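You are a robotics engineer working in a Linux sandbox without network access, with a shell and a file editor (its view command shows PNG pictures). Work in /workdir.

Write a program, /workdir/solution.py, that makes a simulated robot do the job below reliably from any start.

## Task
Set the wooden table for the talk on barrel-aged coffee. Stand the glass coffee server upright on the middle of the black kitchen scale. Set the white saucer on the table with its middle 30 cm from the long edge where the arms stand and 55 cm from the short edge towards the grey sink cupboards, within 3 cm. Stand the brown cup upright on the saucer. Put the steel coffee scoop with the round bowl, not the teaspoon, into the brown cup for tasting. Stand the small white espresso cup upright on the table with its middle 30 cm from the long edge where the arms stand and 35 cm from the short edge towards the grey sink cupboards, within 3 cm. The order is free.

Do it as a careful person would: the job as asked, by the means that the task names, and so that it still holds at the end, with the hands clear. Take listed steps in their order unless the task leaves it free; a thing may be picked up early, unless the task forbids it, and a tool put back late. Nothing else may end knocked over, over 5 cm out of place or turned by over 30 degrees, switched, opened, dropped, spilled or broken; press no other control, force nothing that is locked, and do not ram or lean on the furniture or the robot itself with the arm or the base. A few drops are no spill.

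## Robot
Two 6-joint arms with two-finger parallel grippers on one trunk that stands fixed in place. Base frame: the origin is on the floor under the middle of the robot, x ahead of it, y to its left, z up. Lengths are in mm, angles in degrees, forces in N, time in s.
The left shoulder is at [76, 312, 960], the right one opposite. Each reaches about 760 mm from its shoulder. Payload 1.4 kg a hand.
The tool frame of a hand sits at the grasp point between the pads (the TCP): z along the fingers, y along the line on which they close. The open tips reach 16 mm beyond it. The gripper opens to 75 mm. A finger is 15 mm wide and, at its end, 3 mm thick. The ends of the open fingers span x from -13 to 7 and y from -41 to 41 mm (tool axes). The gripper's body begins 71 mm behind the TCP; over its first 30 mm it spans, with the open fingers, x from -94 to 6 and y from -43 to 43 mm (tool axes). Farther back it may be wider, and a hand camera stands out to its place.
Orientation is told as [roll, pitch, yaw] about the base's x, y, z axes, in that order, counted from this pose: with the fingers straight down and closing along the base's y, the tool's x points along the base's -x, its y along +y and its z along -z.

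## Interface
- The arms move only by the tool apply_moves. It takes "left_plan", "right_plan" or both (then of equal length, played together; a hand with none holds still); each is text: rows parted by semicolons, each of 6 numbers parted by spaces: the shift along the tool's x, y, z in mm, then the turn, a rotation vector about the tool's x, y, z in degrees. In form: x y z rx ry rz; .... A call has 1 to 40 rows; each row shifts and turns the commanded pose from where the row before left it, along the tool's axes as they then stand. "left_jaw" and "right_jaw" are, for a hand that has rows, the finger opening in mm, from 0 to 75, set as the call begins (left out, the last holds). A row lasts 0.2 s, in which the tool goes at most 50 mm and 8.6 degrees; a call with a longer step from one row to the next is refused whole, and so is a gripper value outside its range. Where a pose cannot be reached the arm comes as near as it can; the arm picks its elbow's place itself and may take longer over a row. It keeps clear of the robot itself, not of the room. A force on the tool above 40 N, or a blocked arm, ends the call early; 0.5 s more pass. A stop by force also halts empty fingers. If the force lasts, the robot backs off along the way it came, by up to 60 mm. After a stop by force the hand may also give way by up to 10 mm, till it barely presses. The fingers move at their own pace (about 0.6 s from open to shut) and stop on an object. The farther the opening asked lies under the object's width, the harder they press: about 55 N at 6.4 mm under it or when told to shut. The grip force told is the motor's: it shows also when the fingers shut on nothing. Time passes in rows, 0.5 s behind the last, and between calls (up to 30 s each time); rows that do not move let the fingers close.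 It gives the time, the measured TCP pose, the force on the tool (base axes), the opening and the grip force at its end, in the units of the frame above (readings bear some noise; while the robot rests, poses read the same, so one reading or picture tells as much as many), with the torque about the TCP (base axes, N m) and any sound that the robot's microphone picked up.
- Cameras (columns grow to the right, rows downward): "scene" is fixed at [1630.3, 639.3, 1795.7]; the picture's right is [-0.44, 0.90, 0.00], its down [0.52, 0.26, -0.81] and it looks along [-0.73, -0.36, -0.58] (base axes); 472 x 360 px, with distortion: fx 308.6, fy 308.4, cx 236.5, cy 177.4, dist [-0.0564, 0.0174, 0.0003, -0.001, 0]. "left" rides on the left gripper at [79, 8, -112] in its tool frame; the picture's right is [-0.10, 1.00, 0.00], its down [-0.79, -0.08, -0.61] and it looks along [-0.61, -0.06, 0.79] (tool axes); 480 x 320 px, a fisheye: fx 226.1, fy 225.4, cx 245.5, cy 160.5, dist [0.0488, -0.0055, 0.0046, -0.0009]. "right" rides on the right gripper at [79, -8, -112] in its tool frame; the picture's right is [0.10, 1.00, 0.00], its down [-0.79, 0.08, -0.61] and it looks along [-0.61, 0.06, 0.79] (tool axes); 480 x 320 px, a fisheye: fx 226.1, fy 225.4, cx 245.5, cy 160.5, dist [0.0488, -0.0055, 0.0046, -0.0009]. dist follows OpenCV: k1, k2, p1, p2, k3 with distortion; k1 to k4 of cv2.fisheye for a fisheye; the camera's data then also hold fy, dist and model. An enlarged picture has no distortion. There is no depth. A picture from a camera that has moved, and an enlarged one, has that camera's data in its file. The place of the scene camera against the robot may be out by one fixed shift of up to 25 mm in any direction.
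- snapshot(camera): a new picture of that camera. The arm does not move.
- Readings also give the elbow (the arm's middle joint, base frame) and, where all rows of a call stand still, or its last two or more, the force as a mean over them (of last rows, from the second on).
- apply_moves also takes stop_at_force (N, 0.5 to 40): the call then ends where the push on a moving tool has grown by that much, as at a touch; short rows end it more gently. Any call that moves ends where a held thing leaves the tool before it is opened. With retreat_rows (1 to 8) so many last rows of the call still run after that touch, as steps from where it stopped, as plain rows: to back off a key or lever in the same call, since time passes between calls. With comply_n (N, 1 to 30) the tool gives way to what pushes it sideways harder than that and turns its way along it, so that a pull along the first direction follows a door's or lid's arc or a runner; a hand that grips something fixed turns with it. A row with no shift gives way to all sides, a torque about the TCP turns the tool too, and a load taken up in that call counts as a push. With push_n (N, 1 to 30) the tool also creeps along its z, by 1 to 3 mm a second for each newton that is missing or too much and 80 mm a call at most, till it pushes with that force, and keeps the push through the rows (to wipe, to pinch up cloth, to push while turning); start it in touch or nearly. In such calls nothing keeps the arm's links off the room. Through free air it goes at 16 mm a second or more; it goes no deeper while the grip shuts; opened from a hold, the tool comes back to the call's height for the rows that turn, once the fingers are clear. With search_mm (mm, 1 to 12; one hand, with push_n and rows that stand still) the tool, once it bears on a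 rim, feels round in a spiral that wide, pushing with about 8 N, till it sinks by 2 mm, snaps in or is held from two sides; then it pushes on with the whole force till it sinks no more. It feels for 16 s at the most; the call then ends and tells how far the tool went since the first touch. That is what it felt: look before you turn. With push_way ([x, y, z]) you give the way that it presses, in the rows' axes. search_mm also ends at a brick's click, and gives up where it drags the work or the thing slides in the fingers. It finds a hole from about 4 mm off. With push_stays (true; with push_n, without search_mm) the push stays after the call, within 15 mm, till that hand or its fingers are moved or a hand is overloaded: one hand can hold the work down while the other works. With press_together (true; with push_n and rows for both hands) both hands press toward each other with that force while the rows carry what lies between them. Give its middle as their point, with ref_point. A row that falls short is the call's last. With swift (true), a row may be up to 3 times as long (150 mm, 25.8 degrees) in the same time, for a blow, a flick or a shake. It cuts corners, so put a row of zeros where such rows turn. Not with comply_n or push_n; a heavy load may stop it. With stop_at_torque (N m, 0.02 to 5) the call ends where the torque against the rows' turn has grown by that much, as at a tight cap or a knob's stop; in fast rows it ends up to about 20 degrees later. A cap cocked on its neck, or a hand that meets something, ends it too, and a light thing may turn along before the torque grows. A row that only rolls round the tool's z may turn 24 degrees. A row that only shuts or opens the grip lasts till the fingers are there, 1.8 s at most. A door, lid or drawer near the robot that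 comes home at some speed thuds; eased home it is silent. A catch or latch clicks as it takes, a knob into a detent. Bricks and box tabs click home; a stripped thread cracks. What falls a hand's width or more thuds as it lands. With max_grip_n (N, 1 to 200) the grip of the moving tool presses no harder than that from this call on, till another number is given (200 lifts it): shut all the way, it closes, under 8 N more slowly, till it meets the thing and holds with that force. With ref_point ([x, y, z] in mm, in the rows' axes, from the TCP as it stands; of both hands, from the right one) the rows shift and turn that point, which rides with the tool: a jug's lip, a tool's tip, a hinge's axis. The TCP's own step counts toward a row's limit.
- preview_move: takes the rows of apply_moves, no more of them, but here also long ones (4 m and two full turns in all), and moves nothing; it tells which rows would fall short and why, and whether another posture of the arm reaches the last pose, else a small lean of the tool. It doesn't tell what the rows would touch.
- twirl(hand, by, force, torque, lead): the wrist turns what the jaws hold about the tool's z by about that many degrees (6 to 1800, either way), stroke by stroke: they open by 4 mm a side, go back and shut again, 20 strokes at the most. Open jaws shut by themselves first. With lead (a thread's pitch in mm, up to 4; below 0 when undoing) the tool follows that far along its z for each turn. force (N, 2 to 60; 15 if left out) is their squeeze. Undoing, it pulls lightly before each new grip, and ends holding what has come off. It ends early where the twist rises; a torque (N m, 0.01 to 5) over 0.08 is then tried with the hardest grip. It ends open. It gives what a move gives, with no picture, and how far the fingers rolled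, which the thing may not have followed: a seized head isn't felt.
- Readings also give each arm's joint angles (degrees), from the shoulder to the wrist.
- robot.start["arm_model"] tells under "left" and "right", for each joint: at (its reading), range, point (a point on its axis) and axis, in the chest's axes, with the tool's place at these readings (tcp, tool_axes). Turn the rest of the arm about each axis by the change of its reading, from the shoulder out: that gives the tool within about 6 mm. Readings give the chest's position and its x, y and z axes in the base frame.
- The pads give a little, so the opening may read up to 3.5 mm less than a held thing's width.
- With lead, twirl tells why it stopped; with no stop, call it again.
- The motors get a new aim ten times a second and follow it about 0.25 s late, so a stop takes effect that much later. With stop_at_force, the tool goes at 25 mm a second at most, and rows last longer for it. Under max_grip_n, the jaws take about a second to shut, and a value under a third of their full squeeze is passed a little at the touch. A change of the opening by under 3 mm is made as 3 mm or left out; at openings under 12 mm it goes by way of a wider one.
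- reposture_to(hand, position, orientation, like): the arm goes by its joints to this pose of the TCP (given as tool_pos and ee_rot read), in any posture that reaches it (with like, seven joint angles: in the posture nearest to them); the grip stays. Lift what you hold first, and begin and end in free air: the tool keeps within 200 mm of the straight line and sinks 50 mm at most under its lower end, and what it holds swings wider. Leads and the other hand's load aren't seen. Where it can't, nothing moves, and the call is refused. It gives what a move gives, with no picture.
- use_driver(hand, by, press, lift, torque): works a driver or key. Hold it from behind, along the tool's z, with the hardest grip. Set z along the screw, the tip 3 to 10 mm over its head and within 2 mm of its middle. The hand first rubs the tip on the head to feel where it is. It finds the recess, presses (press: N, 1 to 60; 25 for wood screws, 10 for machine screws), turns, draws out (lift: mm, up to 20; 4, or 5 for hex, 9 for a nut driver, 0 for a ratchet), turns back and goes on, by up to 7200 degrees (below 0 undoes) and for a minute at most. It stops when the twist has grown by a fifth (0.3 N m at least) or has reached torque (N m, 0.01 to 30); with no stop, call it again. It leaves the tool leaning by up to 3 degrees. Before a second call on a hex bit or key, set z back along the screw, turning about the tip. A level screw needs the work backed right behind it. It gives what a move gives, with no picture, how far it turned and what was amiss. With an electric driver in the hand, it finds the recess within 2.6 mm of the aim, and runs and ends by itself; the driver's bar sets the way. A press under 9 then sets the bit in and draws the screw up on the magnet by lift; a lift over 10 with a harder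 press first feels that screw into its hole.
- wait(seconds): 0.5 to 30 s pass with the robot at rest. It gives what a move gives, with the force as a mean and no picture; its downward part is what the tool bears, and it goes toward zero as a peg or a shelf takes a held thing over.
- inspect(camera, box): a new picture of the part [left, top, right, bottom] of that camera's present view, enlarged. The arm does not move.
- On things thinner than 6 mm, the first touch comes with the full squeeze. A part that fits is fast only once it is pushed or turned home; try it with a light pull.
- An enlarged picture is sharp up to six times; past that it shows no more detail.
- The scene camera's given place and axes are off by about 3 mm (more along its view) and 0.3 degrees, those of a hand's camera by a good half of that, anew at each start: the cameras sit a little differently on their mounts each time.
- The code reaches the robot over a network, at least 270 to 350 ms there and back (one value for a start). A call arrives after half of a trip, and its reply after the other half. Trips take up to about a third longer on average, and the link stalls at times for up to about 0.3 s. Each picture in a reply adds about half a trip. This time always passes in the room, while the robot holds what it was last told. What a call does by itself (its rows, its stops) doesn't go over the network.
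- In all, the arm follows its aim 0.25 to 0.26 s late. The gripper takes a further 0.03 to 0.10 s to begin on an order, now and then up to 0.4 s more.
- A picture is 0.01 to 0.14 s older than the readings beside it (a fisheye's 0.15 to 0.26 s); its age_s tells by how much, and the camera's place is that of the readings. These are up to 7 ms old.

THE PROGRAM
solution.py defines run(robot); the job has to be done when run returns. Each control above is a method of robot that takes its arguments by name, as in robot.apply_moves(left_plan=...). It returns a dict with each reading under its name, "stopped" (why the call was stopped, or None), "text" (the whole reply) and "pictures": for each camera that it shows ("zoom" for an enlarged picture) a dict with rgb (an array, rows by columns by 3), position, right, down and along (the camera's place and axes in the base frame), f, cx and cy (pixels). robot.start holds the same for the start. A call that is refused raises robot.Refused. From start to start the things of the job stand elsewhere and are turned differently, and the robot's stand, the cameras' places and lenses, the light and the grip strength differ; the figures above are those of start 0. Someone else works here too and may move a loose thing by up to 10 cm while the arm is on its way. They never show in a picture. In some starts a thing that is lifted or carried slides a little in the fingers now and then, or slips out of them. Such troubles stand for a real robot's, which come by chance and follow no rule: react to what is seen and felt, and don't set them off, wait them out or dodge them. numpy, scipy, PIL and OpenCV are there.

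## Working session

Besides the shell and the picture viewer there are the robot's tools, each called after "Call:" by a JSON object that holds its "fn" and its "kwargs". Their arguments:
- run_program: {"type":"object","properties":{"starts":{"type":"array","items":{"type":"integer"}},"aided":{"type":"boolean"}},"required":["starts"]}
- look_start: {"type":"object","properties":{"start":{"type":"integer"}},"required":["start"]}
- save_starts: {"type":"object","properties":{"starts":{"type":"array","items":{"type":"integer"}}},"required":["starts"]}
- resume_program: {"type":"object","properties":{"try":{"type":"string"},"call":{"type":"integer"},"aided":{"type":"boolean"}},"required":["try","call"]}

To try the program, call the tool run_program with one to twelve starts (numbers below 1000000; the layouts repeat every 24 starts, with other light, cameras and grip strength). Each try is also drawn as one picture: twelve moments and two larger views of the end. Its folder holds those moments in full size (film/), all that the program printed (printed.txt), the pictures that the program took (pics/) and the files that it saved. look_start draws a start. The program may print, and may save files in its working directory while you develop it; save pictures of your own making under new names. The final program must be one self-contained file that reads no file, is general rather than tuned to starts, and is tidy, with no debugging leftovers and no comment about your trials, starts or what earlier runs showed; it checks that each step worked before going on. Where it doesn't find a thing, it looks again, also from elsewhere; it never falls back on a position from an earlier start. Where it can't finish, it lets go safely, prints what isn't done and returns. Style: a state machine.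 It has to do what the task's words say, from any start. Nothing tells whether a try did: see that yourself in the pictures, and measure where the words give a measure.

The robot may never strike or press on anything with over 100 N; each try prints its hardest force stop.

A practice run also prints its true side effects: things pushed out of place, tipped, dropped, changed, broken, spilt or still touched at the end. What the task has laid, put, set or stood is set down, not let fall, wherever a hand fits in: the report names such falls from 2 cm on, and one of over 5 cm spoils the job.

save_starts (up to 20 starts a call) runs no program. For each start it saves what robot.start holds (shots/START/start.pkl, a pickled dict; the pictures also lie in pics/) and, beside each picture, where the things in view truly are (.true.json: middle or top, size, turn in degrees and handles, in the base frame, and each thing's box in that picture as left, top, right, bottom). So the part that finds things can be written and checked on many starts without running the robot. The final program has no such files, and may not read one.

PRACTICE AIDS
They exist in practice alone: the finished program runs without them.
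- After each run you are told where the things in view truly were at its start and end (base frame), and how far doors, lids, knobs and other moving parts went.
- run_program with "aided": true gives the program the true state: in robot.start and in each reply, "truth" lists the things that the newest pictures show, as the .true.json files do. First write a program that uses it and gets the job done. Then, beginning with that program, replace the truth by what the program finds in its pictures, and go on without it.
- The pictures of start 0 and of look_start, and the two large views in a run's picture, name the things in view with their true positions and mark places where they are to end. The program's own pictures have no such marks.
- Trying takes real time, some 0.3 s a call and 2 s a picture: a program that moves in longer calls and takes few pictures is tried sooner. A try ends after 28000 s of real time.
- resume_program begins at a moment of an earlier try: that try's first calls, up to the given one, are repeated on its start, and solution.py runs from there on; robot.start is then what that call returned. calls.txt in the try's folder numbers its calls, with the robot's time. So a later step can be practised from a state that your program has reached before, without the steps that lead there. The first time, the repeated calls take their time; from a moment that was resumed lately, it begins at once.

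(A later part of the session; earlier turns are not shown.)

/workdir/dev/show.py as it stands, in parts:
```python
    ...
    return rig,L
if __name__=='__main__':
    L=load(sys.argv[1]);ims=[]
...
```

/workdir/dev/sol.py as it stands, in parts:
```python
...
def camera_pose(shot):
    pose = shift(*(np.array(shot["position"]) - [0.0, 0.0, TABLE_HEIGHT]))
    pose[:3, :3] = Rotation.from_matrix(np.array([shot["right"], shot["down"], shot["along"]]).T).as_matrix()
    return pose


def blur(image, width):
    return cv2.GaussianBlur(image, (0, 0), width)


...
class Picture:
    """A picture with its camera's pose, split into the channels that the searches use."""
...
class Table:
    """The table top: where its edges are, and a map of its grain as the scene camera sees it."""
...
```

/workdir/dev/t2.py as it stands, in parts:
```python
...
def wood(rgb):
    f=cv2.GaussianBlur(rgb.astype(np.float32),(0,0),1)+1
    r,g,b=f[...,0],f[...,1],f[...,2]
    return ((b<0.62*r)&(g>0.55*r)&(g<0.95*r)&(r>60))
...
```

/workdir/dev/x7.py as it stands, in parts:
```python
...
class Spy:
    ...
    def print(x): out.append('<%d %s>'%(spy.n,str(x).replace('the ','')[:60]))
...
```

Call:
{"fn": "run_program", "kwargs": {"starts": [80,81,82,83,84,85,86,87,88,89,90,91]}}

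```text
start 80: the program ran to its end; ended at 421 s after 282 calls; force stops 0; side effects: none; picture: runs/028_start80/film.png
truly, at the start (base frame, mm): coffee server middle [461.0, -3.0, 960.0], turned -3.0 degrees; kitchen scale pan top [616.0, 170.0, 918.0], turned -90.0 degrees; saucer middle [692.0, -104.0, 910.0], turned 69.0 degrees; tasting table top [850.0, -125.0, 900.0], turned -90.0 degrees; coffee cup middle [424.0, -167.0, 929.0], turned 138.0 degrees; espresso cup middle [415.0, -489.0, 922.0], turned -74.0 degrees; coffee scoop middle [379.0, 187.0, 912.0], turned 92.0 degrees; kitchen scale tare button middle [512.0, 115.0, 919.0], slid to -0.0 (shut 0.0, open 2.0); kitchen scale middle [598.0, 170.0, 909.0], turned -90.0 degrees; server lid middle [472.0, -4.0, 1017.0], turned -3.0 degrees
truly, at the end (base frame, mm): coffee server middle [599.0, 161.0, 978.0], turned 10.0 degrees; kitchen scale pan top [616.0, 170.0, 918.0], turned -90.0 degrees; saucer middle [647.0, -173.0, 910.0], turned 69.0 degrees; tasting table top [850.0, -125.0, 900.0], turned -90.0 degrees; coffee cup middle [660.0, -184.0, 935.0], turned 130.0 degrees; espresso cup middle [652.0, -373.0, 922.0], turned -79.0 degrees; coffee scoop middle [619.0, -176.0, 960.0], turned 170.0 degrees
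truly, parts that move: kitchen scale tare button slides from 0 (shut) to 2 (open) mm: -0 at the start, -0 to -0 on the way, -0 at the end

start 81: the program ran to its end; ended at 565 s after 347 calls; force stops 0; side effects: none; picture: runs/028_start81/film.png
truly, at the start (base frame, mm): coffee server middle [488.0, 115.0, 960.0], turned -136.0 degrees; kitchen scale pan top [688.0, 315.0, 918.0], turned -90.0 degrees; saucer middle [756.0, 116.0, 910.0], turned -28.0 degrees; tasting table top [850.0, -25.0, 900.0], turned -90.0 degrees; coffee cup middle [430.0, -96.0, 929.0], turned -142.0 degrees; espresso cup middle [576.0, -259.0, 922.0], turned -66.0 degrees; coffee scoop middle [426.0, 283.0, 912.0], turned 2.0 degrees; server lid middle [480.0, 107.0, 1017.0], turned -136.0 degrees; kitchen scale middle [670.0, 315.0, 909.0], turned -90.0 degrees
truly, at the end (base frame, mm): coffee server middle [691.0, 300.0, 978.0], turned 106.0 degrees; saucer middle [648.0, -75.0, 910.0], turned -88.0 degrees; tasting table top [850.0, -25.0, 900.0], turned -90.0 degrees; coffee cup middle [666.0, -67.0, 935.0], turned -147.0 degrees; espresso cup middle [652.0, -266.0, 922.0], turned -68.0 degrees; coffee scoop middle [629.0, -90.0, 959.0], turned -157.0 degrees
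truly, parts that move: kitchen scale tare button slides from 0 (shut) to 2 (open) mm: -0 at the start, -0 to -0 on the way, -0 at the end
the scoop is not before the hand
let_go: the left arm cannot reach its aim

start 82: the program ran to its end; ended at 452 s after 282 calls; force stops 0; side effects: none; picture: runs/028_start82/film.png
truly, at the start (base frame, mm): coffee server middle [426.0, 101.0, 960.0], turned -90.0 degrees; kitchen scale pan top [614.0, 270.0, 918.0], turned -90.0 degrees; saucer middle [729.0, 95.0, 910.0], turned -93.0 degrees; tasting table top [850.0, -25.0, 900.0], turned -90.0 degrees; coffee cup middle [421.0, -132.0, 929.0], turned -176.0 degrees; espresso cup middle [500.0, -401.0, 922.0], turned -91.0 degrees; coffee scoop middle [425.0, 363.0, 912.0], turned 64.0 degrees; server lid middle [426.0, 90.0, 1017.0], turned -90.0 degrees; kitchen scale middle [596.0, 270.0, 909.0], turned -90.0 degrees
truly, at the end (base frame, mm): coffee server middle [618.0, 285.0, 978.0], turned -117.0 degrees; kitchen scale pan top [614.0, 270.0, 918.0], turned -90.0 degrees; saucer middle [648.0, -72.0, 910.0], turned -138.0 degrees; tasting table top [850.0, -25.0, 900.0], turned -90.0 degrees; coffee cup middle [663.0, -74.0, 935.0], turned -172.0 degrees; espresso cup middle [656.0, -268.0, 922.0], turned -85.0 degrees; coffee scoop middle [621.0, -85.0, 959.0], turned -169.0 degrees
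truly, parts that move: kitchen scale tare button slides from 0 (shut) to 2 (open) mm: -0 at the start, -0 to -0 on the way, -0 at the end

start 83: the program ran to its end; ended at 879 s after 381 calls; force stops 0; side effects: none; picture: runs/028_start83/film.png
truly, at the start (base frame, mm): coffee server middle [381.0, 456.0, 960.0], turned -44.0 degrees; kitchen scale pan top [638.0, 596.0, 918.0], turned -90.0 degrees; saucer middle [753.0, 339.0, 910.0], turned 16.0 degrees; tasting table top [800.0, 225.0, 900.0], turned -90.0 degrees; coffee cup middle [402.0, 254.0, 929.0], turned -107.0 degrees; espresso cup middle [352.0, -45.0, 922.0], turned 135.0 degrees; coffee scoop middle [384.0, 699.0, 912.0], turned 33.0 degrees; server lid middle [389.0, 448.0, 1017.0], turned -44.0 degrees
truly, at the end (base frame, mm): coffee server middle [381.0, 456.0, 960.0], turned -44.0 degrees; kitchen scale pan top [638.0, 596.0, 918.0], turned -90.0 degrees; saucer middle [753.0, 339.0, 910.0], turned 16.0 degrees; tasting table top [800.0, 225.0, 900.0], turned -90.0 degrees; coffee cup middle [402.0, 254.0, 929.0], turned -107.0 degrees; espresso cup middle [352.0, -45.0, 922.0], turned 135.0 degrees; coffee scoop middle [384.0, 699.0, 912.0], turned 33.0 degrees; server lid middle [389.0, 448.0, 1017.0], turned -44.0 degrees
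truly, parts that move: kitchen scale tare button slides from 0 (shut) to 2 (open) mm: -0 at the start, -0 to -0 on the way, -0 at the end
not done: the saucer was not found
not done: the brown cup is not in its place
not done: the server was not found
not done: the espresso cup was not found
not done: the scoop was not found

start 84: the program ran to its end; ended at 459 s after 309 calls; force stops 0; side effects: none; picture: runs/028_start84/film.png
truly, at the start (base frame, mm): coffee server middle [433.0, 293.0, 960.0], turned 166.0 degrees; kitchen scale pan top [625.0, 470.0, 918.0], turned -90.0 degrees; saucer middle [647.0, 234.0, 910.0], turned 137.0 degrees; tasting table top [850.0, 175.0, 900.0], turned -90.0 degrees; coffee cup middle [457.0, 13.0, 929.0], turned 25.0 degrees; espresso cup middle [416.0, -203.0, 922.0], turned -116.0 degrees; coffee scoop middle [390.0, 478.0, 912.0], turned -121.0 degrees; server lid middle [422.0, 296.0, 1017.0], turned 166.0 degrees; kitchen scale tare button middle [521.0, 415.0, 919.0], slid to -0.0 (shut 0.0, open 2.0); kitchen scale middle [607.0, 470.0, 909.0], turned -90.0 degrees
truly, at the end (base frame, mm): coffee server middle [631.0, 451.0, 978.0], turned 115.0 degrees; kitchen scale pan top [625.0, 470.0, 918.0], turned -90.0 degrees; saucer middle [645.0, 122.0, 910.0], turned 122.0 degrees; tasting table top [850.0, 175.0, 900.0], turned -90.0 degrees; coffee cup middle [641.0, 116.0, 935.0], turned 31.0 degrees; espresso cup middle [662.0, -67.0, 922.0], turned -115.0 degrees; coffee scoop middle [622.0, 114.0, 959.0], turned -163.0 degrees
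truly, parts that move: kitchen scale tare button slides from 0 (shut) to 2 (open) mm: -0 at the start, -0 to -0 on the way, -0 at the end

start 85: the program ran to its end; ended at 675 s after 403 calls; force stops 0; side effects: none; picture: runs/028_start85/film.png
truly, at the start (base frame, mm): coffee server middle [496.0, 257.0, 960.0], turned 14.0 degrees; kitchen scale pan top [722.0, 470.0, 918.0], turned -90.0 degrees; saucer middle [726.0, 275.0, 910.0], turned 179.0 degrees; tasting table top [850.0, 175.0, 900.0], turned -90.0 degrees; coffee cup middle [440.0, 92.0, 929.0], turned 72.0 degrees; espresso cup middle [638.0, -149.0, 922.0], turned -125.0 degrees; coffee scoop middle [403.0, 510.0, 912.0], turned 137.0 degrees; server lid middle [507.0, 260.0, 1017.0], turned 14.0 degrees; kitchen scale tare button middle [618.0, 415.0, 919.0], slid to -0.0 (shut 0.0, open 2.0); kitchen scale middle [704.0, 470.0, 909.0], turned -90.0 degrees
truly, at the end (base frame, mm): coffee server middle [718.0, 461.0, 978.0], turned 43.0 degrees; kitchen scale pan top [722.0, 470.0, 918.0], turned -90.0 degrees; saucer middle [653.0, 126.0, 910.0], turned 110.0 degrees; tasting table top [850.0, 175.0, 900.0], turned -90.0 degrees; coffee cup middle [651.0, 112.0, 935.0], turned 84.0 degrees; espresso cup middle [661.0, -67.0, 922.0], turned -119.0 degrees; coffee scoop middle [630.0, 148.0, 960.0], turned 147.0 degrees
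truly, parts that move: kitchen scale tare button slides from 0 (shut) to 2 (open) mm: -0 at the start, -0 to -0 on the way, -0 at the end
the scale has been moved
carry: stopped in row 8 (left hand): the held thing left the tool; the commanded pose is now the measured one

start 86: the program ran to its end; ended at 857 s after 483 calls; force stops 0; side effects: none; picture: runs/028_start86/film.png
truly, at the start (base frame, mm): coffee server middle [493.0, 76.0, 960.0], turned -147.0 degrees; kitchen scale pan top [738.0, 259.0, 918.0], turned -90.0 degrees; saucer middle [783.0, -17.0, 910.0], turned 96.0 degrees; tasting table top [900.0, -75.0, 900.0], turned -90.0 degrees; coffee cup middle [531.0, -97.0, 929.0], turned 10.0 degrees; espresso cup middle [516.0, -232.0, 922.0], turned 86.0 degrees; coffee scoop middle [455.0, 288.0, 912.0], turned -101.0 degrees; server lid middle [484.0, 70.0, 1017.0], turned -147.0 degrees; kitchen scale middle [720.0, 259.0, 909.0], turned -90.0 degrees
truly, at the end (base frame, mm): coffee server middle [552.0, 81.0, 960.0], turned -168.0 degrees; kitchen scale pan top [738.0, 259.0, 918.0], turned -90.0 degrees; saucer middle [696.0, -126.0, 910.0], turned 96.0 degrees; tasting table top [900.0, -75.0, 900.0], turned -90.0 degrees; coffee cup middle [695.0, -129.0, 935.0], turned -9.0 degrees; espresso cup middle [708.0, -333.0, 922.0], turned 84.0 degrees; coffee scoop middle [685.0, -153.0, 959.0], turned -146.0 degrees
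truly, parts that move: kitchen scale tare button slides from 0 (shut) to 2 (open) mm: -0 at the start, -0 to -0 on the way, -0 at the end
the brown cup has been moved
carry: stopped in row 11 (left hand): the held thing left the tool; the commanded pose is now the measured one
not done: the server is not in its place

start 87: the program ran to its end; ended at 421 s after 262 calls; force stops 0; side effects: none; picture: runs/028_start87/film.png
truly, at the start (base frame, mm): coffee server middle [370.0, 268.0, 960.0], turned -29.0 degrees; kitchen scale pan top [610.0, 420.0, 918.0], turned -90.0 degrees; saucer middle [683.0, 179.0, 910.0], turned 0.0 degrees; tasting table top [800.0, 125.0, 900.0], turned -90.0 degrees; coffee cup middle [391.0, 53.0, 929.0], turned 139.0 degrees; espresso cup middle [362.0, -257.0, 922.0], turned 108.0 degrees; coffee scoop middle [371.0, 502.0, 912.0], turned -120.0 degrees; server lid middle [380.0, 263.0, 1017.0], turned -29.0 degrees; kitchen scale tare button middle [506.0, 365.0, 919.0], slid to -0.0 (shut 0.0, open 2.0); kitchen scale middle [592.0, 420.0, 909.0], turned -90.0 degrees
truly, at the end (base frame, mm): coffee server middle [600.0, 429.0, 978.0], turned -46.0 degrees; kitchen scale pan top [610.0, 420.0, 918.0], turned -90.0 degrees; saucer middle [601.0, 73.0, 910.0], turned -52.0 degrees; tasting table top [800.0, 125.0, 900.0], turned -90.0 degrees; coffee cup middle [614.0, 63.0, 935.0], turned 144.0 degrees; espresso cup middle [605.0, -138.0, 922.0], turned 101.0 degrees; coffee scoop middle [580.0, 49.0, 960.0], turned -149.0 degrees
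truly, parts that move: kitchen scale tare button slides from 0 (shut) to 2 (open) mm: -0 at the start, -0 to -0 on the way, -0 at the end

start 88: the program ran to its end; ended at 618 s after 376 calls; force stops 0; side effects: none; picture: runs/028_start88/film.png
truly, at the start (base frame, mm): coffee server middle [451.0, -11.0, 960.0], turned 170.0 degrees; kitchen scale pan top [688.0, 186.0, 918.0], turned -90.0 degrees; saucer middle [750.0, -55.0, 910.0], turned 16.0 degrees; tasting table top [850.0, -25.0, 900.0], turned -90.0 degrees; coffee cup middle [401.0, -181.0, 929.0], turned -78.0 degrees; espresso cup middle [551.0, -317.0, 922.0], turned -46.0 degrees; coffee scoop middle [411.0, 189.0, 912.0], turned -141.0 degrees; kitchen scale tare button middle [584.0, 131.0, 919.0], slid to -0.0 (shut 0.0, open 2.0); server lid middle [440.0, -9.0, 1017.0], turned 170.0 degrees; kitchen scale middle [670.0, 186.0, 909.0], turned -90.0 degrees
truly, at the end (base frame, mm): coffee server middle [682.0, 170.0, 978.0], turned 65.0 degrees; kitchen scale pan top [688.0, 186.0, 918.0], turned -90.0 degrees; saucer middle [653.0, -82.0, 910.0], turned -7.0 degrees; tasting table top [850.0, -25.0, 900.0], turned -90.0 degrees; coffee cup middle [654.0, -70.0, 935.0], turned -90.0 degrees; espresso cup middle [655.0, -272.0, 922.0], turned -49.0 degrees; coffee scoop middle [632.0, -61.0, 959.0], turned 142.0 degrees
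truly, parts that move: kitchen scale tare button slides from 0 (shut) to 2 (open) mm: -0 at the start, -0 to -0 on the way, -0 at the end
the server has slipped in the fingers

start 89: the program ran to its end; ended at 680 s after 449 calls; force stops 0; side effects: none; picture: runs/028_start89/film.png
truly, at the start (base frame, mm): coffee server middle [450.0, 421.0, 960.0], turned -90.0 degrees; kitchen scale pan top [638.0, 590.0, 918.0], turned -90.0 degrees; saucer middle [746.0, 347.0, 910.0], turned 37.0 degrees; tasting table top [800.0, 225.0, 900.0], turned -90.0 degrees; coffee cup middle [395.0, 207.0, 929.0], turned -69.0 degrees; espresso cup middle [345.0, 4.0, 922.0], turned -74.0 degrees; coffee scoop middle [390.0, 576.0, 912.0], turned 46.0 degrees; server lid middle [450.0, 410.0, 1017.0], turned -90.0 degrees
truly, at the end (base frame, mm): coffee server middle [627.0, 598.0, 978.0], turned -55.0 degrees; kitchen scale pan top [638.0, 590.0, 918.0], turned -90.0 degrees; saucer middle [604.0, 176.0, 910.0], turned 54.0 degrees; tasting table top [800.0, 225.0, 900.0], turned -90.0 degrees; coffee cup middle [598.0, 184.0, 935.0], turned -68.0 degrees; espresso cup middle [605.0, -15.0, 922.0], turned -79.0 degrees; coffee scoop middle [582.0, 150.0, 959.0], turned -137.0 degrees; kitchen scale tare button middle [534.0, 535.0, 919.0], slid to -0.0 (shut 0.0, open 2.0)
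truly, parts that move: kitchen scale tare button slides from 0 (shut) to 2 (open) mm: -0 at the start, -0 to -0 on the way, -0 at the end
the espresso cup has slipped in the fingers

start 90: the program ran to its end; ended at 593 s after 402 calls; force stops 0; side effects: none; picture: runs/028_start90/film.png
truly, at the start (base frame, mm): coffee server middle [446.0, 307.0, 960.0], turned 175.0 degrees; kitchen scale pan top [638.0, 485.0, 918.0], turned -90.0 degrees; saucer middle [703.0, 217.0, 910.0], turned 108.0 degrees; tasting table top [800.0, 225.0, 900.0], turned -90.0 degrees; coffee cup middle [390.0, 151.0, 929.0], turned -31.0 degrees; espresso cup middle [349.0, -153.0, 922.0], turned 23.0 degrees; coffee scoop middle [458.0, 625.0, 912.0], turned 83.0 degrees; server lid middle [435.0, 308.0, 1017.0], turned 175.0 degrees; kitchen scale tare button middle [534.0, 430.0, 919.0], slid to -0.0 (shut 0.0, open 2.0)
truly, at the end (base frame, mm): coffee server middle [630.0, 501.0, 978.0], turned -60.0 degrees; saucer middle [597.0, 170.0, 910.0], turned 78.0 degrees; tasting table top [800.0, 225.0, 900.0], turned -90.0 degrees; coffee cup middle [592.0, 167.0, 935.0], turned -27.0 degrees; espresso cup middle [596.0, -30.0, 922.0], turned 12.0 degrees; coffee scoop middle [580.0, 142.0, 959.0], turned -147.0 degrees
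truly, parts that move: kitchen scale tare button slides from 0 (shut) to 2 (open) mm: -0 at the start, -0 to -0 on the way, -0 at the end

start 91: the program ran to its end; ended at 629 s after 341 calls; force stops 0; side effects: none; picture: runs/028_start91/film.png
truly, at the start (base frame, mm): coffee server middle [421.0, -20.0, 960.0], turned 88.0 degrees; kitchen scale pan top [638.0, 163.0, 918.0], turned -90.0 degrees; saucer middle [685.0, -143.0, 910.0], turned -11.0 degrees; tasting table top [800.0, -75.0, 900.0], turned -90.0 degrees; coffee cup middle [434.0, -248.0, 929.0], turned -100.0 degrees; espresso cup middle [544.0, -407.0, 922.0], turned -80.0 degrees; coffee scoop middle [444.0, 193.0, 912.0], turned 71.0 degrees; server lid middle [421.0, -9.0, 1017.0], turned 88.0 degrees; kitchen scale middle [620.0, 163.0, 909.0], turned -90.0 degrees
truly, at the end (base frame, mm): coffee server middle [626.0, 154.0, 978.0], turned -4.0 degrees; kitchen scale pan top [638.0, 163.0, 918.0], turned -90.0 degrees; saucer middle [600.0, -125.0, 910.0], turned -11.0 degrees; tasting table top [800.0, -75.0, 900.0], turned -90.0 degrees; coffee cup middle [603.0, -111.0, 935.0], turned -97.0 degrees; espresso cup middle [602.0, -317.0, 922.0], turned -87.0 degrees; coffee scoop middle [574.0, -139.0, 960.0], turned -162.0 degrees
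truly, parts that move: kitchen scale tare button slides from 0 (shut) to 2 (open) mm: -0 at the start, -0 to -0 on the way, -0 at the end
approach: stopped in row 5 (left hand): the arm was blocked (hand on something outside); the commanded pose is now the measured one
the brown cup is not before the hand
```

View /workdir/runs/028_start83/film.png

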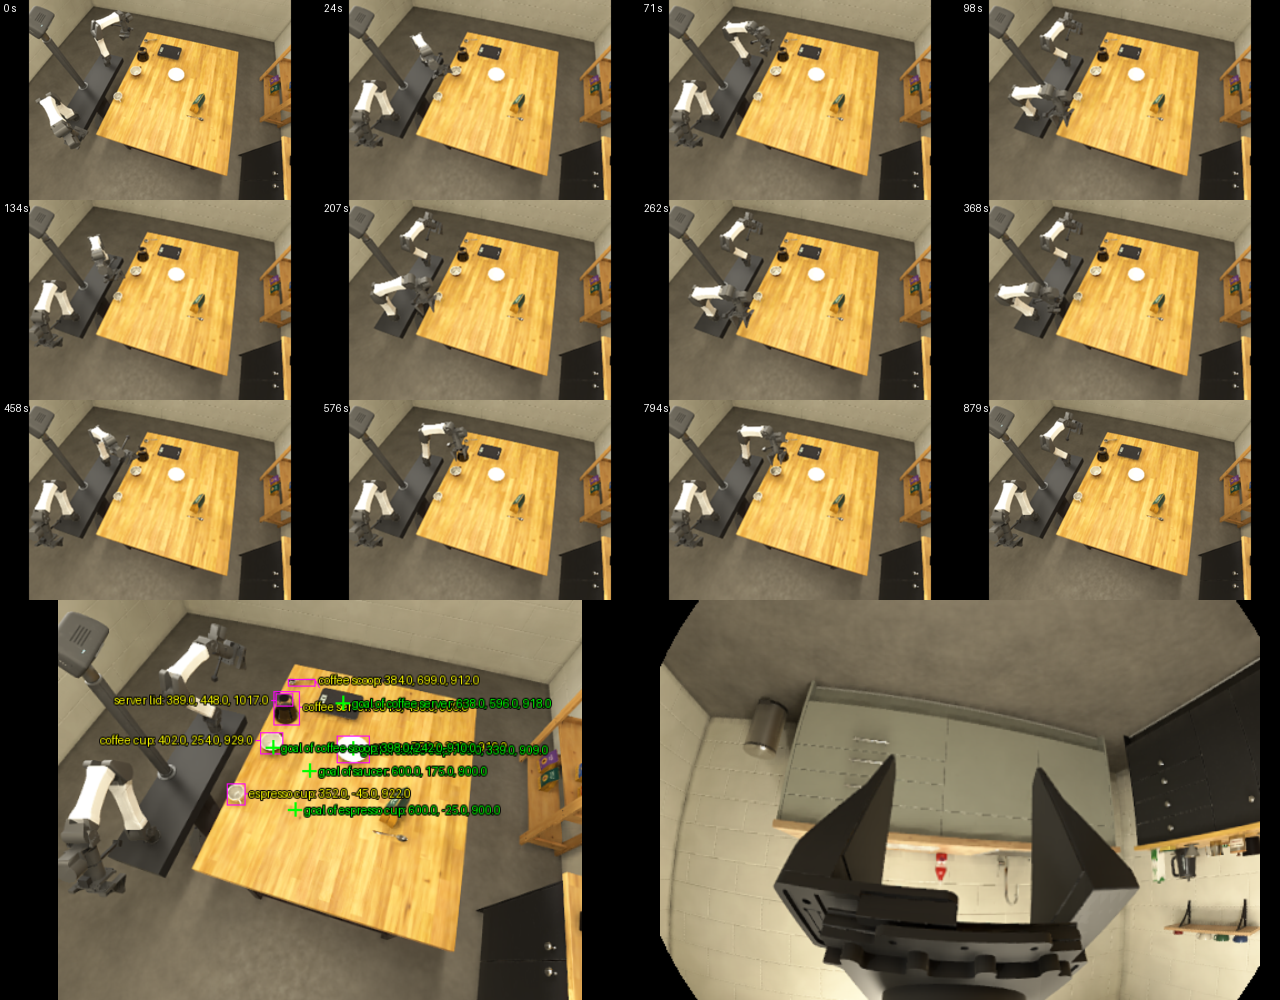

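```bash
cd /workdir && cat src/20_pics.py; ls runs/028_start83/pics | head -30; head -40 runs/028_start83/calls.txt | cut -c1-150
```

```text
# ---------------------------------------------------------------- pictures and the table

def camera_pose(shot):
    pose = shift(*(np.array(shot["position"]) - [0.0, 0.0, TABLE_HEIGHT]))
    pose[:3, :3] = Rotation.from_matrix(np.array([shot["right"], shot["down"], shot["along"]]).T).as_matrix()
    return pose


def blur(image, width):
    return cv2.GaussianBlur(image, (0, 0), width)


def band_pass(image, mask, fine, coarse):
    """Detail between two blur widths, from the masked pixels alone."""
    weight = mask.astype(np.float32)
    low = [blur(image * weight, width) / (blur(weight, width) + 1e-4) for width in (fine, coarse)]
    return (low[0] - low[1]) * weight


def shrink(mask, pixels):
    return cv2.erode(mask.astype(np.uint8), np.ones((2 * pixels + 1,) * 2), borderValue=0) > 0


class Picture:
    """A picture with its camera's pose, split into the channels that the searches use."""

    def __init__(self, shot, pose):
        self.shot, self.pose = shot, pose
        red, green, blue = np.moveaxis(blur(shot["rgb"].astype(np.float32), 0.7), -1, 0)
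        warmth = (red - blue) / (red + blue + 20.0)
        warm = (warmth > 0.18) & (green > 0.55 * red) & (green < 0.97 * red) & (red > 50.0)
        usual = np.median(warmth[warm]) if warm.sum() > 500 else 0.45
        self.wood = shrink(warm & (warmth > 0.55 * usual), 2)
        self.channels = {
            "plain": 1.0 - warmth / usual,
            "light": np.log(0.3 * red + 0.7 * green + 8.0),
            "white": np.log(blue + 15.0),
        }
        self.channels["dark"] = -self.channels["light"]
        self.channels["warm"] = -self.channels["plain"]
        self.channels["cool"] = blue - red
        self.visible = np.ones(red.shape, np.float32)

    def project(self, points, pose=None):
        pose = self.pose if pose is None else pose
        x, y, z = np.moveaxis(((points - pose[:3, 3]) @ pose[:3, :3]).astype(np.float32), -1, 0)
        shot, radius = self.shot, np.hypot(x, y) + 1e-6
        if shot.get("model") == "fisheye":
            angle = np.minimum(np.arctan2(radius, z), 1.5)
            scale = angle * np.polyval(np.r_[shot["dist"][::-1], 1.0], angle ** 2) / radius
        else:
            scale = 1.0 / np.maximum(z, 1.0)
            if "dist" in shot:
                scale = scale * np.polyval(np.r_[shot["dist"][1::-1], 1.0], np.minimum(radius * scale, 1.5) ** 2)
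        return np.stack([shot["cx"] + shot["f"] * x * scale,
                         shot["cy"] + shot.get("fy", shot["f"]) * y * scale], -1).astype(np.float32)

    @staticmethod
    def sample(image, pixels):
        """Values of the image at an (n, m, 2) array of pixels, zero outside it."""
        return cv2.remap(image.astype(np.float32, copy=False), pixels, None, cv2.INTER_LINEAR)

    def range_of(self, points):
        return norm(points - self.pose[:3, 3])

    def shows(self, point, radius):
        """Whether some of a ball may lie within the picture."""
        pixel, margin = self.project(point), radius * self.shot["f"] / self.range_of(point)
        return bool((pixel > -margin).all() and (pixel < margin + np.array(self.visible.shape[::-1])).all())

    def without(self, bodies):
        """This picture with the outlines of convex bodies, given as (points, margin), left out of all searches."""
        picture = copy.copy(self)
        picture.visible = self.visible.copy()
        for points, margin in bodies:
            points = points[(points - self.pose[:3, 3]) @ self.pose[:3, 2] > 0.0]
            if len(points):
                hull = cv2.convexHull(np.clip(self.project(points), -4000, 4000).astype(np.int32))
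                width = 5.0 + 2.0 * margin * self.shot["f"] / self.range_of(points.mean(0))
                cv2.fillConvexPoly(picture.visible, hull, 0.0)
                cv2.polylines(picture.visible, [hull], True, 0.0, int(min(width, 1000.0)))
        return picture


class Table:
    """The table top: where its edges are, and a map of its grain as the scene camera sees it."""

    CELL = 2.0

    def __init__(self, overview):
        self.camera = overview.pose
        self.corner = self.rough_corner(overview)
        self.fit_edges([overview])

    @staticmethod
    def rough_corner(picture):
        """The corner with the least x and y, as the best fit of the top's outline to the wood."""
        cell, origin, border = 10.0, np.array([0.0, -1400.0]), 5
        x, y = np.meshgrid(np.arange(0.0, 1800.0, cell), np.arange(0.0, 2800.0, cell), indexing="ij")
        pixels = picture.project(np.stack([x + origin[0], y + origin[1], 0 * x], -1))
        votes = picture.sample(2.0 * picture.wood - 1.0, pixels)
        outline = np.pad(np.ones((TABLE_SIZE / cell).astype(int), np.float32), border, constant_values=-1.0)
        fit = cv2.matchTemplate(votes, outline, cv2.TM_CCORR)
        return origin + (np.array(np.unravel_index(fit.argmax(), fit.shape)) + border) * cell

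    def outline(self):
        """Points of the table's outline as the scene camera sees it, and their outward directions."""
        points, normals = [], []
        for axis, far in itertools.product((0, 1), (0, 1)):
            normal = np.eye(3)[axis] * (2 * far - 1)
            edge = np.zeros((60, 3))
            edge[:, axis] = self.corner[axis] + far * TABLE_SIZE[axis]
            edge[:, 1 - axis] = self.corner[1 - axis] + np.linspace(0.06, 0.94, 60) * TABLE_SIZE[1 - axis]
            edge[:, 2] = -TABLE_THICKNESS if (self.camera[:3, 3] - edge[0]) @ normal > 0 else 0.0
            points.append(edge)
            normals.append(np.tile(normal, (60, 1)))
        return np.concatenate(points), np.concatenate(normals)

    def edge_misses(self, picture, points, normals, reach):
        """How far outside the points the wood ends in this picture, and where that is plain to see."""
        offsets = np.arange(-reach - 8.0, reach + 8.1, 0.5)
        pixels = picture.project(points[:, None] + offsets[:, None] * normals[:, None], self.camera)
        plain, cool = (picture.sample(picture.channels[name], pixels) for name in ("plain", "cool"))
        rough = cv2.blur(np.gradient(plain, axis=1), (9, 1))[:, 16:-16].argmax(1) + 16
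        window = np.arange(len(points))[:, None], rough[:, None] + np.arange(-16, 17)
        plain, rise = plain[window], np.gradient(cool, axis=1)[window].clip(0.0) ** 2 + 1e-9
        good = (picture.sample(picture.visible, pixels).min(1) > 0.99) & (plain[:, 0] < 0.45)
        return (rise * offsets[window[1]]).sum(1) / rise.sum(1), good & (plain[:, -1] - plain[:, 0] > 0.3)

    def fit_edges(self, pictures):
        """Correct the scene camera's height and axes, and the table's place, by the table's outline."""
        given = camera_pose(pictures[0].shot)
        sureness = np.diag(1.0 / np.array([200.0, 200.0, 5.0, 0.07, 0.07, 0.2]) ** 2)
        for reach in (40.0, 25.0, 12.0, 8.0):
            points, normals = self.outline()
            ray = points - self.camera[:3, 3]
            slope = normals - np.outer((normals * ray).sum(1) / ray[:, 2], [0.0, 0.0, 1.0])
            slope = np.tile(np.hstack([slope, np.radians(np.cross(ray, slope))]), (len(pictures), 1))
            miss, good = np.hstack([self.edge_misses(picture, points, normals, reach) for picture in pictures])
            weight = good * np.repeat([min(1.0, picture.shot["f"] / 1000.0) for picture in pictures], len(points))
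            change = np.zeros(6)
            for width in (20.0, 10.0, 5.0, 3.0, 2.0, 2.0):
                trusted = slope.T * weight / (1.0 + ((miss + slope @ change) / width) ** 2) ** 2
                change = -np.linalg.solve(trusted @ slope + sureness,
                                          trusted @ miss + sureness @ difference(given, self.camera))
            self.corner = self.corner - change[:2]
            self.camera = nudge(self.camera, np.r_[0.0, 0.0, change[2:]])
        for picture in pictures:
            picture.pose = self.camera

    def point(self, from_long_edge, from_short_edge):
        """Measured from the edge where the arms stand and the edge at their right, by the sink."""
        return self.corner + [from_long_edge, from_short_edge]

    def margin(self, points):
        """How far points lie inside the table's edges."""
        inside = points[..., :2] - self.corner
        return np.minimum(inside, TABLE_SIZE - inside).min(-1)

    def start_map(self):
        x, y = np.meshgrid(*[np.arange(6.0, size - 5.0, self.CELL) for size in TABLE_SIZE], indexing="ij")
        self.cells = np.stack([x + self.corner[0], y + self.corner[1], 0 * x], -1)
        self.grain = np.zeros(x.shape, np.float32)
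        self.mapped = np.zeros(x.shape, np.float32)

    @staticmethod
    def from_above(picture, cells, pose=None):
        """Brightness of the table at these cells, and where the picture shows bare wood."""
        pixels = picture.project(cells, pose)
        return picture.sample(picture.channels["light"], pixels), picture.sample(picture.wood, pixels) > 0.99

    def add_to_map(self, picture):
        light, bare = self.from_above(picture, self.cells)
        self.mapped += bare
        self.grain += (band_pass(light, bare, 0.3, 12.0) - self.grain) * bare / np.maximum(self.mapped, 1.0)

    def locate(self, picture):
        """True pose of a hand camera and its covariance, by the grain; None if unsure."""
        eye = picture.pose[:3, 3]
        near = norm(self.cells[..., :2] - eye[:2]) < np.clip(2.3 * eye[2], 240.0, 450.0)
        if near.sum() < 2000:
            return None
        window = np.ix_(near.any(1), near.any(0))
        cells, grain, near = self.cells[window], self.grain[window], near[window]
        usable = near & (self.mapped[window] > 0)
        fits = [self.align(picture, pose, cells, grain, usable)
                for pose in self.guesses(picture, cells, grain, usable)]
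        match, pose, information = max(fits, key=lambda fit: fit[0])
        if match < 0.6:
            return None
        spread = np.linalg.inv(information + 1e-6 * np.eye(6))
        return (pose, spread) if np.diag(spread)[:3].max() < 2.0 ** 2 else None

    def guesses(self, picture, cells, grain, usable):
        """The camera poses near the expected one whose view correlates best with the map."""
        turns, pad = (-6.0, -3.0, 0.0, 3.0, 6.0), 12
        known = np.pad(np.clip(band_pass(grain, usable, 2.0, 10.0)[::2, ::2], -0.06, 0.06), pad)
        found = []
        for spin in itertools.product(turns, repeat=3):
            light, bare = self.from_above(picture, cells[::2, ::2], nudge(picture.pose, (0.0, 0.0, 0.0) + spin))
            seen = np.clip(band_pass(light, bare, 1.0, 5.0), -0.06, 0.06)
            energy = cv2.matchTemplate(known ** 2, bare.astype(np.float32), cv2.TM_CCORR).clip(0.0) + 0.01
            match = cv2.matchTemplate(known, seen, cv2.TM_CCORR) / np.sqrt(energy * ((seen ** 2).sum() + 0.01))
            offset = (np.array(np.unravel_index(match.argmax(), match.shape)) - pad) * 2 * self.CELL
            found.append((match.max(), np.r_[offset, 0.0, spin]))
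        found.sort(key=lambda guess: -guess[0])
        return [nudge(picture.pose, change) for _, change in found[:3]]

    def align(self, picture, pose, cells, grain, usable):
        """Gauss-Newton fit of the camera pose to the map: correlation, pose, information matrix."""
        sureness = np.diag(1.0 / np.array([15.0, 15.0, 10.0, 4.0, 4.0, 4.0]) ** 2)
        for fine, coarse in [(3.0, 12.0)] * 4 + [(1.2, 8.0)] * 8:
            light, bare = self.from_above(picture, cells, pose)
            inner = shrink(bare & usable, 2)
            if inner.sum() < 1000:
                return 0.0, pose, None
            seen, known = (band_pass(image, bare & usable, fine, coarse) for image in (light, grain))
            seen *= np.median(abs(known[inner])) / (np.median(abs(seen[inner])) + 1e-6)
            along_x, along_y = (slope[inner] for slope in np.gradient((seen + known) / 2, self.CELL))
            seen, known, ray = seen[inner], known[inner], cells[inner] - pose[:3, 3]
            slope = np.stack([along_x, along_y, -(along_x * ray[:, 0] + along_y * ray[:, 1]) / ray[:, 2]], -1)
            slope = np.hstack([slope, np.radians(np.cross(ray, slope))])
            noise = 1.5 * np.median(abs(seen - known)) + 1e-4
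            weight = 1.0 / (1.0 + ((seen - known) / (2 * noise)) ** 2) / (25.0 * (noise * fine) ** 2)
            information = (slope.T * weight) @ slope
            pull = (slope.T * weight) @ (seen - known) + sureness @ difference(pose, picture.pose)
            pose = nudge(pose, 1.3 * np.linalg.solve(information + sureness, pull))
        match = (weight * seen) @ known / np.sqrt((weight * seen) @ seen * ((weight * known) @ known) + 1e-9)
        return match, pose, information


000_left.json
000_left.png
000_right.json
000_right.png
000_scene.json
000_scene.png
006_scene.json
006_scene.png
007_zoom.json
007_zoom.png
008_zoom.json
008_zoom.png
009_zoom.json
009_zoom.png
010_zoom.json
010_zoom.png
011_zoom.json
011_zoom.png
012_zoom.json
012_zoom.png
013_zoom.json
013_zoom.png
014_zoom.json
014_zoom.png
017_left.json
017_left.png
019_left.json
019_left.png
022_left.json
022_left.png
1 0.9 s apply_moves
2 4.5 s apply_moves
3 5.5 s apply_moves
4 9.1 s apply_moves
5 9.4 s snapshot
6 9.8 s inspect
7 10.3 s inspect
8 10.7 s inspect
9 11.2 s inspect
10 11.7 s inspect
11 12.1 s inspect
12 12.6 s inspect
13 13.1 s inspect
14 16.9 s apply_moves
15 17.2 s snapshot
16 21.3 s apply_moves
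17 21.6 s snapshot
18 24.2 s apply_moves
19 24.5 s snapshot
20 30.5 s apply_moves
21 30.8 s snapshot
22 36.0 s apply_moves
23 39.4 s apply_moves
24 39.8 s snapshot
25 43.9 s apply_moves
26 44.2 s snapshot
27 46.9 s apply_moves
28 47.2 s snapshot
29 53.2 s apply_moves
30 53.5 s snapshot
31 58.8 s apply_moves
32 59.1 s inspect
33 59.6 s inspect
34 60.1 s inspect
35 60.5 s inspect
36 61.0 s inspect
37 70.9 s apply_moves
38 71.2 s snapshot
39 75.3 s apply_moves
40 75.6 s snapshot
```

```bash
cd /workdir/dev && cat nl.py show.py | head -70; cat ../runs/028_start83/pics/007_zoom.json; cat > t70.py <<'E'
from sol import *
import json,sys,glob
from PIL import Image
def load(run,name):
    s=json.load(open(f'/workdir/runs/{run}/pics/{name}.json'));s['rgb']=np.array(Image.open(f'/workdir/runs/{run}/pics/{name}.png').convert('RGB'));return s
if __name__=='__main__':
    run=sys.argv[1];s=load(run,'006_scene');print({k:v for k,v in s.items() if k!='rgb'})
    p=Picture(s,camera_pose(s));T=Table(p);print(T.corner)
    red,green,blue=np.moveaxis(blur(s['rgb'].astype(np.float32),.7),-1,0);w=(red-blue)/(red+blue+20)
    im=np.hstack([s['rgb'],np.repeat(p.wood[...,None]*255,3,-1),np.repeat((w.clip(0,1)*255)[...,None],3,-1)]).astype(np.uint8)
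    Image.fromarray(im).save('m.png')
E
python3 t70.py 028_start83
```

```text
from tl import *
from t9 import TB
def NL(run): return load(run)
def fake_arm(e,hand):
    a=Arm.__new__(Arm);d=e['arms'][hand];a.hand=hand;a.side=1. if hand=='left' else -1.
    for k in('joints','aim','bias','error','gap','mount'): setattr(a,k,d[k])
    return a
def picture(e):
    shot=dict(e['shot'],rgb=rgb(e))
    if e['cam'] in('zoom','scene'): return Picture(shot,e['table'][1] if e['table'] else camera_pose(shot)).without([b for h in HANDS for b in arm_outlines(fake_arm(e,h))])
    return Rig.hand_picture(fake_arm(e,e['cam']),shot)
def crop(p,pt,half=110,out=300,gamma=.6,im=None):
    u,v=p.project(np.array([pt]))[0];s=p.shot['f']/norm(pt-p.pose[:3,3]);r=half*s
    im=(255*(p.shot['rgb']/255.)**gamma).astype(np.uint8) if im is None else im
    if not(0<u<im.shape[1] and 0<v<im.shape[0]): return None
    k=out/(2*r);M=np.array([[k,0,out/2-k*u],[0,k,out/2-k*v]])
    return cv2.warpAffine(im,M,(out,out),flags=cv2.INTER_CUBIC)
def groups(L):
    """runs of consecutive pictures"""
    out=[];cur=[]
    for e in L:
        if e['kind']=='pic' and (not cur or cur[-1]['state']==e['state']): cur.append(e)
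        else:
            if cur: out.append(cur)
            cur=[e] if e['kind']=='pic' else []
    return [g for g in out+[cur] if g and g[0]['state'] not in('unfold','look_around')]
def true_scene(e):
    r=type('R',(),{})();r.table=TB(e['table'][0]);sc=Scene(r)
    for t in sc.things:
        T=tp(e,t.name)
        if T is None: continue
        T[2,3]-=dict(saucer=10,server=60,scoop=12,scale=18).get(t.name,29 if t.name=='brown cup' else 22)
        if abs(T[2,3])<2.5:T[2,3]=0
        t.pose=T;t.rests_on=t.belongs_on if T[2,3]>3 else None
    return sc
from util import *
def load(run):
    L=pickle.load(open(f'/workdir/runs/{run}/log.pkl','rb'))
    fs=[(f,json.load(open(f[:-4]+'.json'))) for f in sorted(glob.glob(f'/workdir/runs/{run}/pics/*.png'),key=lambda f:int(f.split('/')[-1].split('_')[0])) if '/000_' not in f]
    for e in L:
        if e['kind']=='pic':
            for k,(f,j) in enumerate(fs):
                if e['cam'] in f.split('/')[-1] and int(f.split('/')[-1].split('_')[0])>=e['n']-1 and np.allclose(j['position'],e['shot']['position'],atol=.2) and np.allclose(j['along'],e['shot']['along'],atol=2e-3) and abs(j.get('cx',0)-e['shot']['cx'])<.6:
                    e['file']=f;fs=fs[k+1:];break
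    return L
def rgb(e): return cv2.imread(e['file'])[:,:,::-1].copy()
def shot_of(f):
    j=json.load(open(f[:-4]+'.json'));j['rgb']=cv2.imread(f)[:,:,::-1].copy();return j
def rebuild(run):
    """Rig with table and map from a run's folder, and its log."""
    L=load(run);fs=sorted(glob.glob(f'/workdir/runs/{run}/pics/*.png'));s=int(run.split('start')[1])
    fs=[f for f in fs if '/000_' not in f];over=shot_of(fs[0]);tiles=[]
    for f in fs[1:]:
        if 'zoom' not in f:break
        tiles.append(shot_of(f))
    st=[e for e in L if e['kind']=='start'];st=st[0]['start'] if st else pickle.load(open(f'/workdir/shots/{s}/start.pkl','rb'))
    rig=Rig(Fake(dict(start=st,over=over,tiles=tiles,hands=[])));rig.scan=lambda *a:[Picture(t,rig.table.camera) for t in tiles]
    rig.tiles=rig.find_table()
    for e in L:
        if e['kind']=='pic': e['shot']=dict(e['shot'],rgb=rgb(e))
    return rig,L
if __name__=='__main__':
    L=load(sys.argv[1]);ims=[]
    for e in L:
        if e['kind']=='pic' and any(k in e['tag']+' '+e['cam'] for k in sys.argv[3:]):
            im=(255*(rgb(e)/255.)**.75).astype(np.uint8);cv2.putText(im,f"{e['n']} {e['tag']} {e.get('located','')}",(3,14),0,.5,(0,255,0),1);ims.append(im)
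    sheet(ims,int(sys.argv[2]))
{"position": [870.8, -528.9, 2086.2], "right": [0.9568, 0.2908, 0.0], "down": [0.2568, -0.8451, -0.4689], "along": [-0.1363, 0.4486, -0.8833], "f": 1058.3, "cx": 139.9, "cy": -130.3, "age_s": 0.034}{'position': [870.8, -528.9, 2086.2], 'right': [0.9568, 0.2908, 0.0], 'down': [0.2568, -0.8451, -0.4689], 'along': [-0.1363, 0.4486, -0.8833], 'f': 281.8, 'cx': 236.5, 'cy': 177.4, 'fy': 281.6, 'dist': [-0.0564, 0.0174, 0.0003, -0.001, 0], 'model': 'radial', 'age_s': 0.04}
[  750. -1350.]
```

View /workdir/dev/m.png

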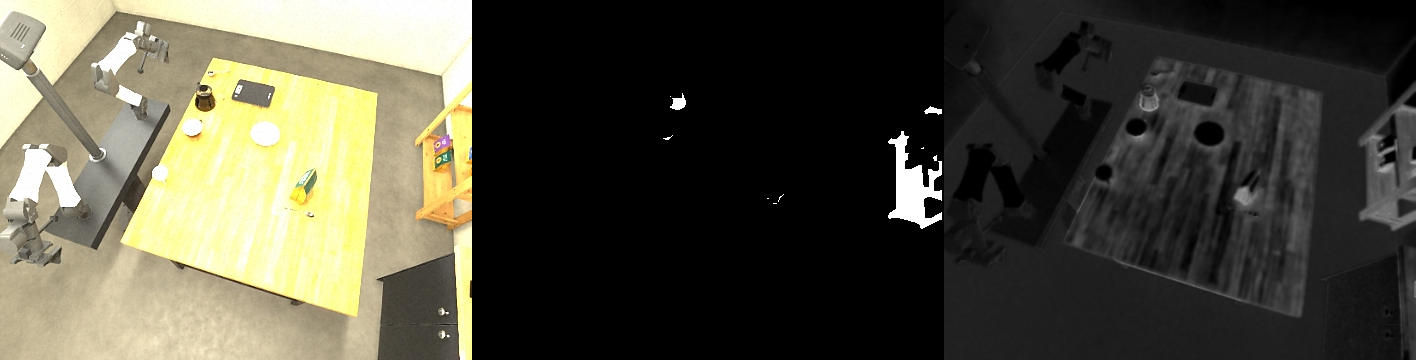

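```bash
cd /workdir/dev && python3 - <<'E'
from PIL import Image
import numpy as np
r='/workdir/runs/028_start83/pics/'
names=['000_scene','007_zoom','008_zoom','009_zoom','017_left','019_left','026_right','028_right']
import glob,os
fs=sorted(glob.glob(r+'*.png'))[:24];print([os.path.basename(f) for f in fs])
pick=[fs[2],fs[4],fs[6],fs[7],fs[12],fs[13],fs[16],fs[17],fs[9]]
W=Image.new('RGB',(1440,1080))
for k,f in enumerate(pick):
    im=Image.open(f).convert('RGB');a=np.array(im);print(os.path.basename(f),im.size,[(a[...,c]>=254).mean().round(2) for c in range(3)]);W.paste(im.resize((480,360)),(k%3*480,k//3*360))
W.save('m.png')
E
```

```text
['000_left.png', '000_right.png', '000_scene.png', '006_scene.png', '007_zoom.png', '008_zoom.png', '009_zoom.png', '010_zoom.png', '011_zoom.png', '012_zoom.png', '013_zoom.png', '014_zoom.png', '017_left.png', '019_left.png', '022_left.png', '025_left.png', '029_right.png', '032_right.png', '034_right.png', '037_right.png', '040_zoom.png', '041_zoom.png', '042_zoom.png', '043_zoom.png']
000_scene.png (472, 360) [np.float64(0.32), np.float64(0.29), np.float64(0.02)]
007_zoom.png (472, 357) [np.float64(0.59), np.float64(0.56), np.float64(0.0)]
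009_zoom.png (472, 357) [np.float64(0.27), np.float64(0.26), np.float64(0.0)]
010_zoom.png (472, 357) [np.float64(0.15), np.float64(0.14), np.float64(0.0)]
017_left.png (480, 320) [np.float64(0.17), np.float64(0.02), np.float64(0.01)]
019_left.png (480, 320) [np.float64(0.01), np.float64(0.02), np.float64(0.01)]
029_right.png (480, 320) [np.float64(0.23), np.float64(0.01), np.float64(0.0)]
032_right.png (480, 320) [np.float64(0.19), np.float64(0.0), np.float64(0.0)]
012_zoom.png (472, 357) [np.float64(0.12), np.float64(0.12), np.float64(0.0)]
```

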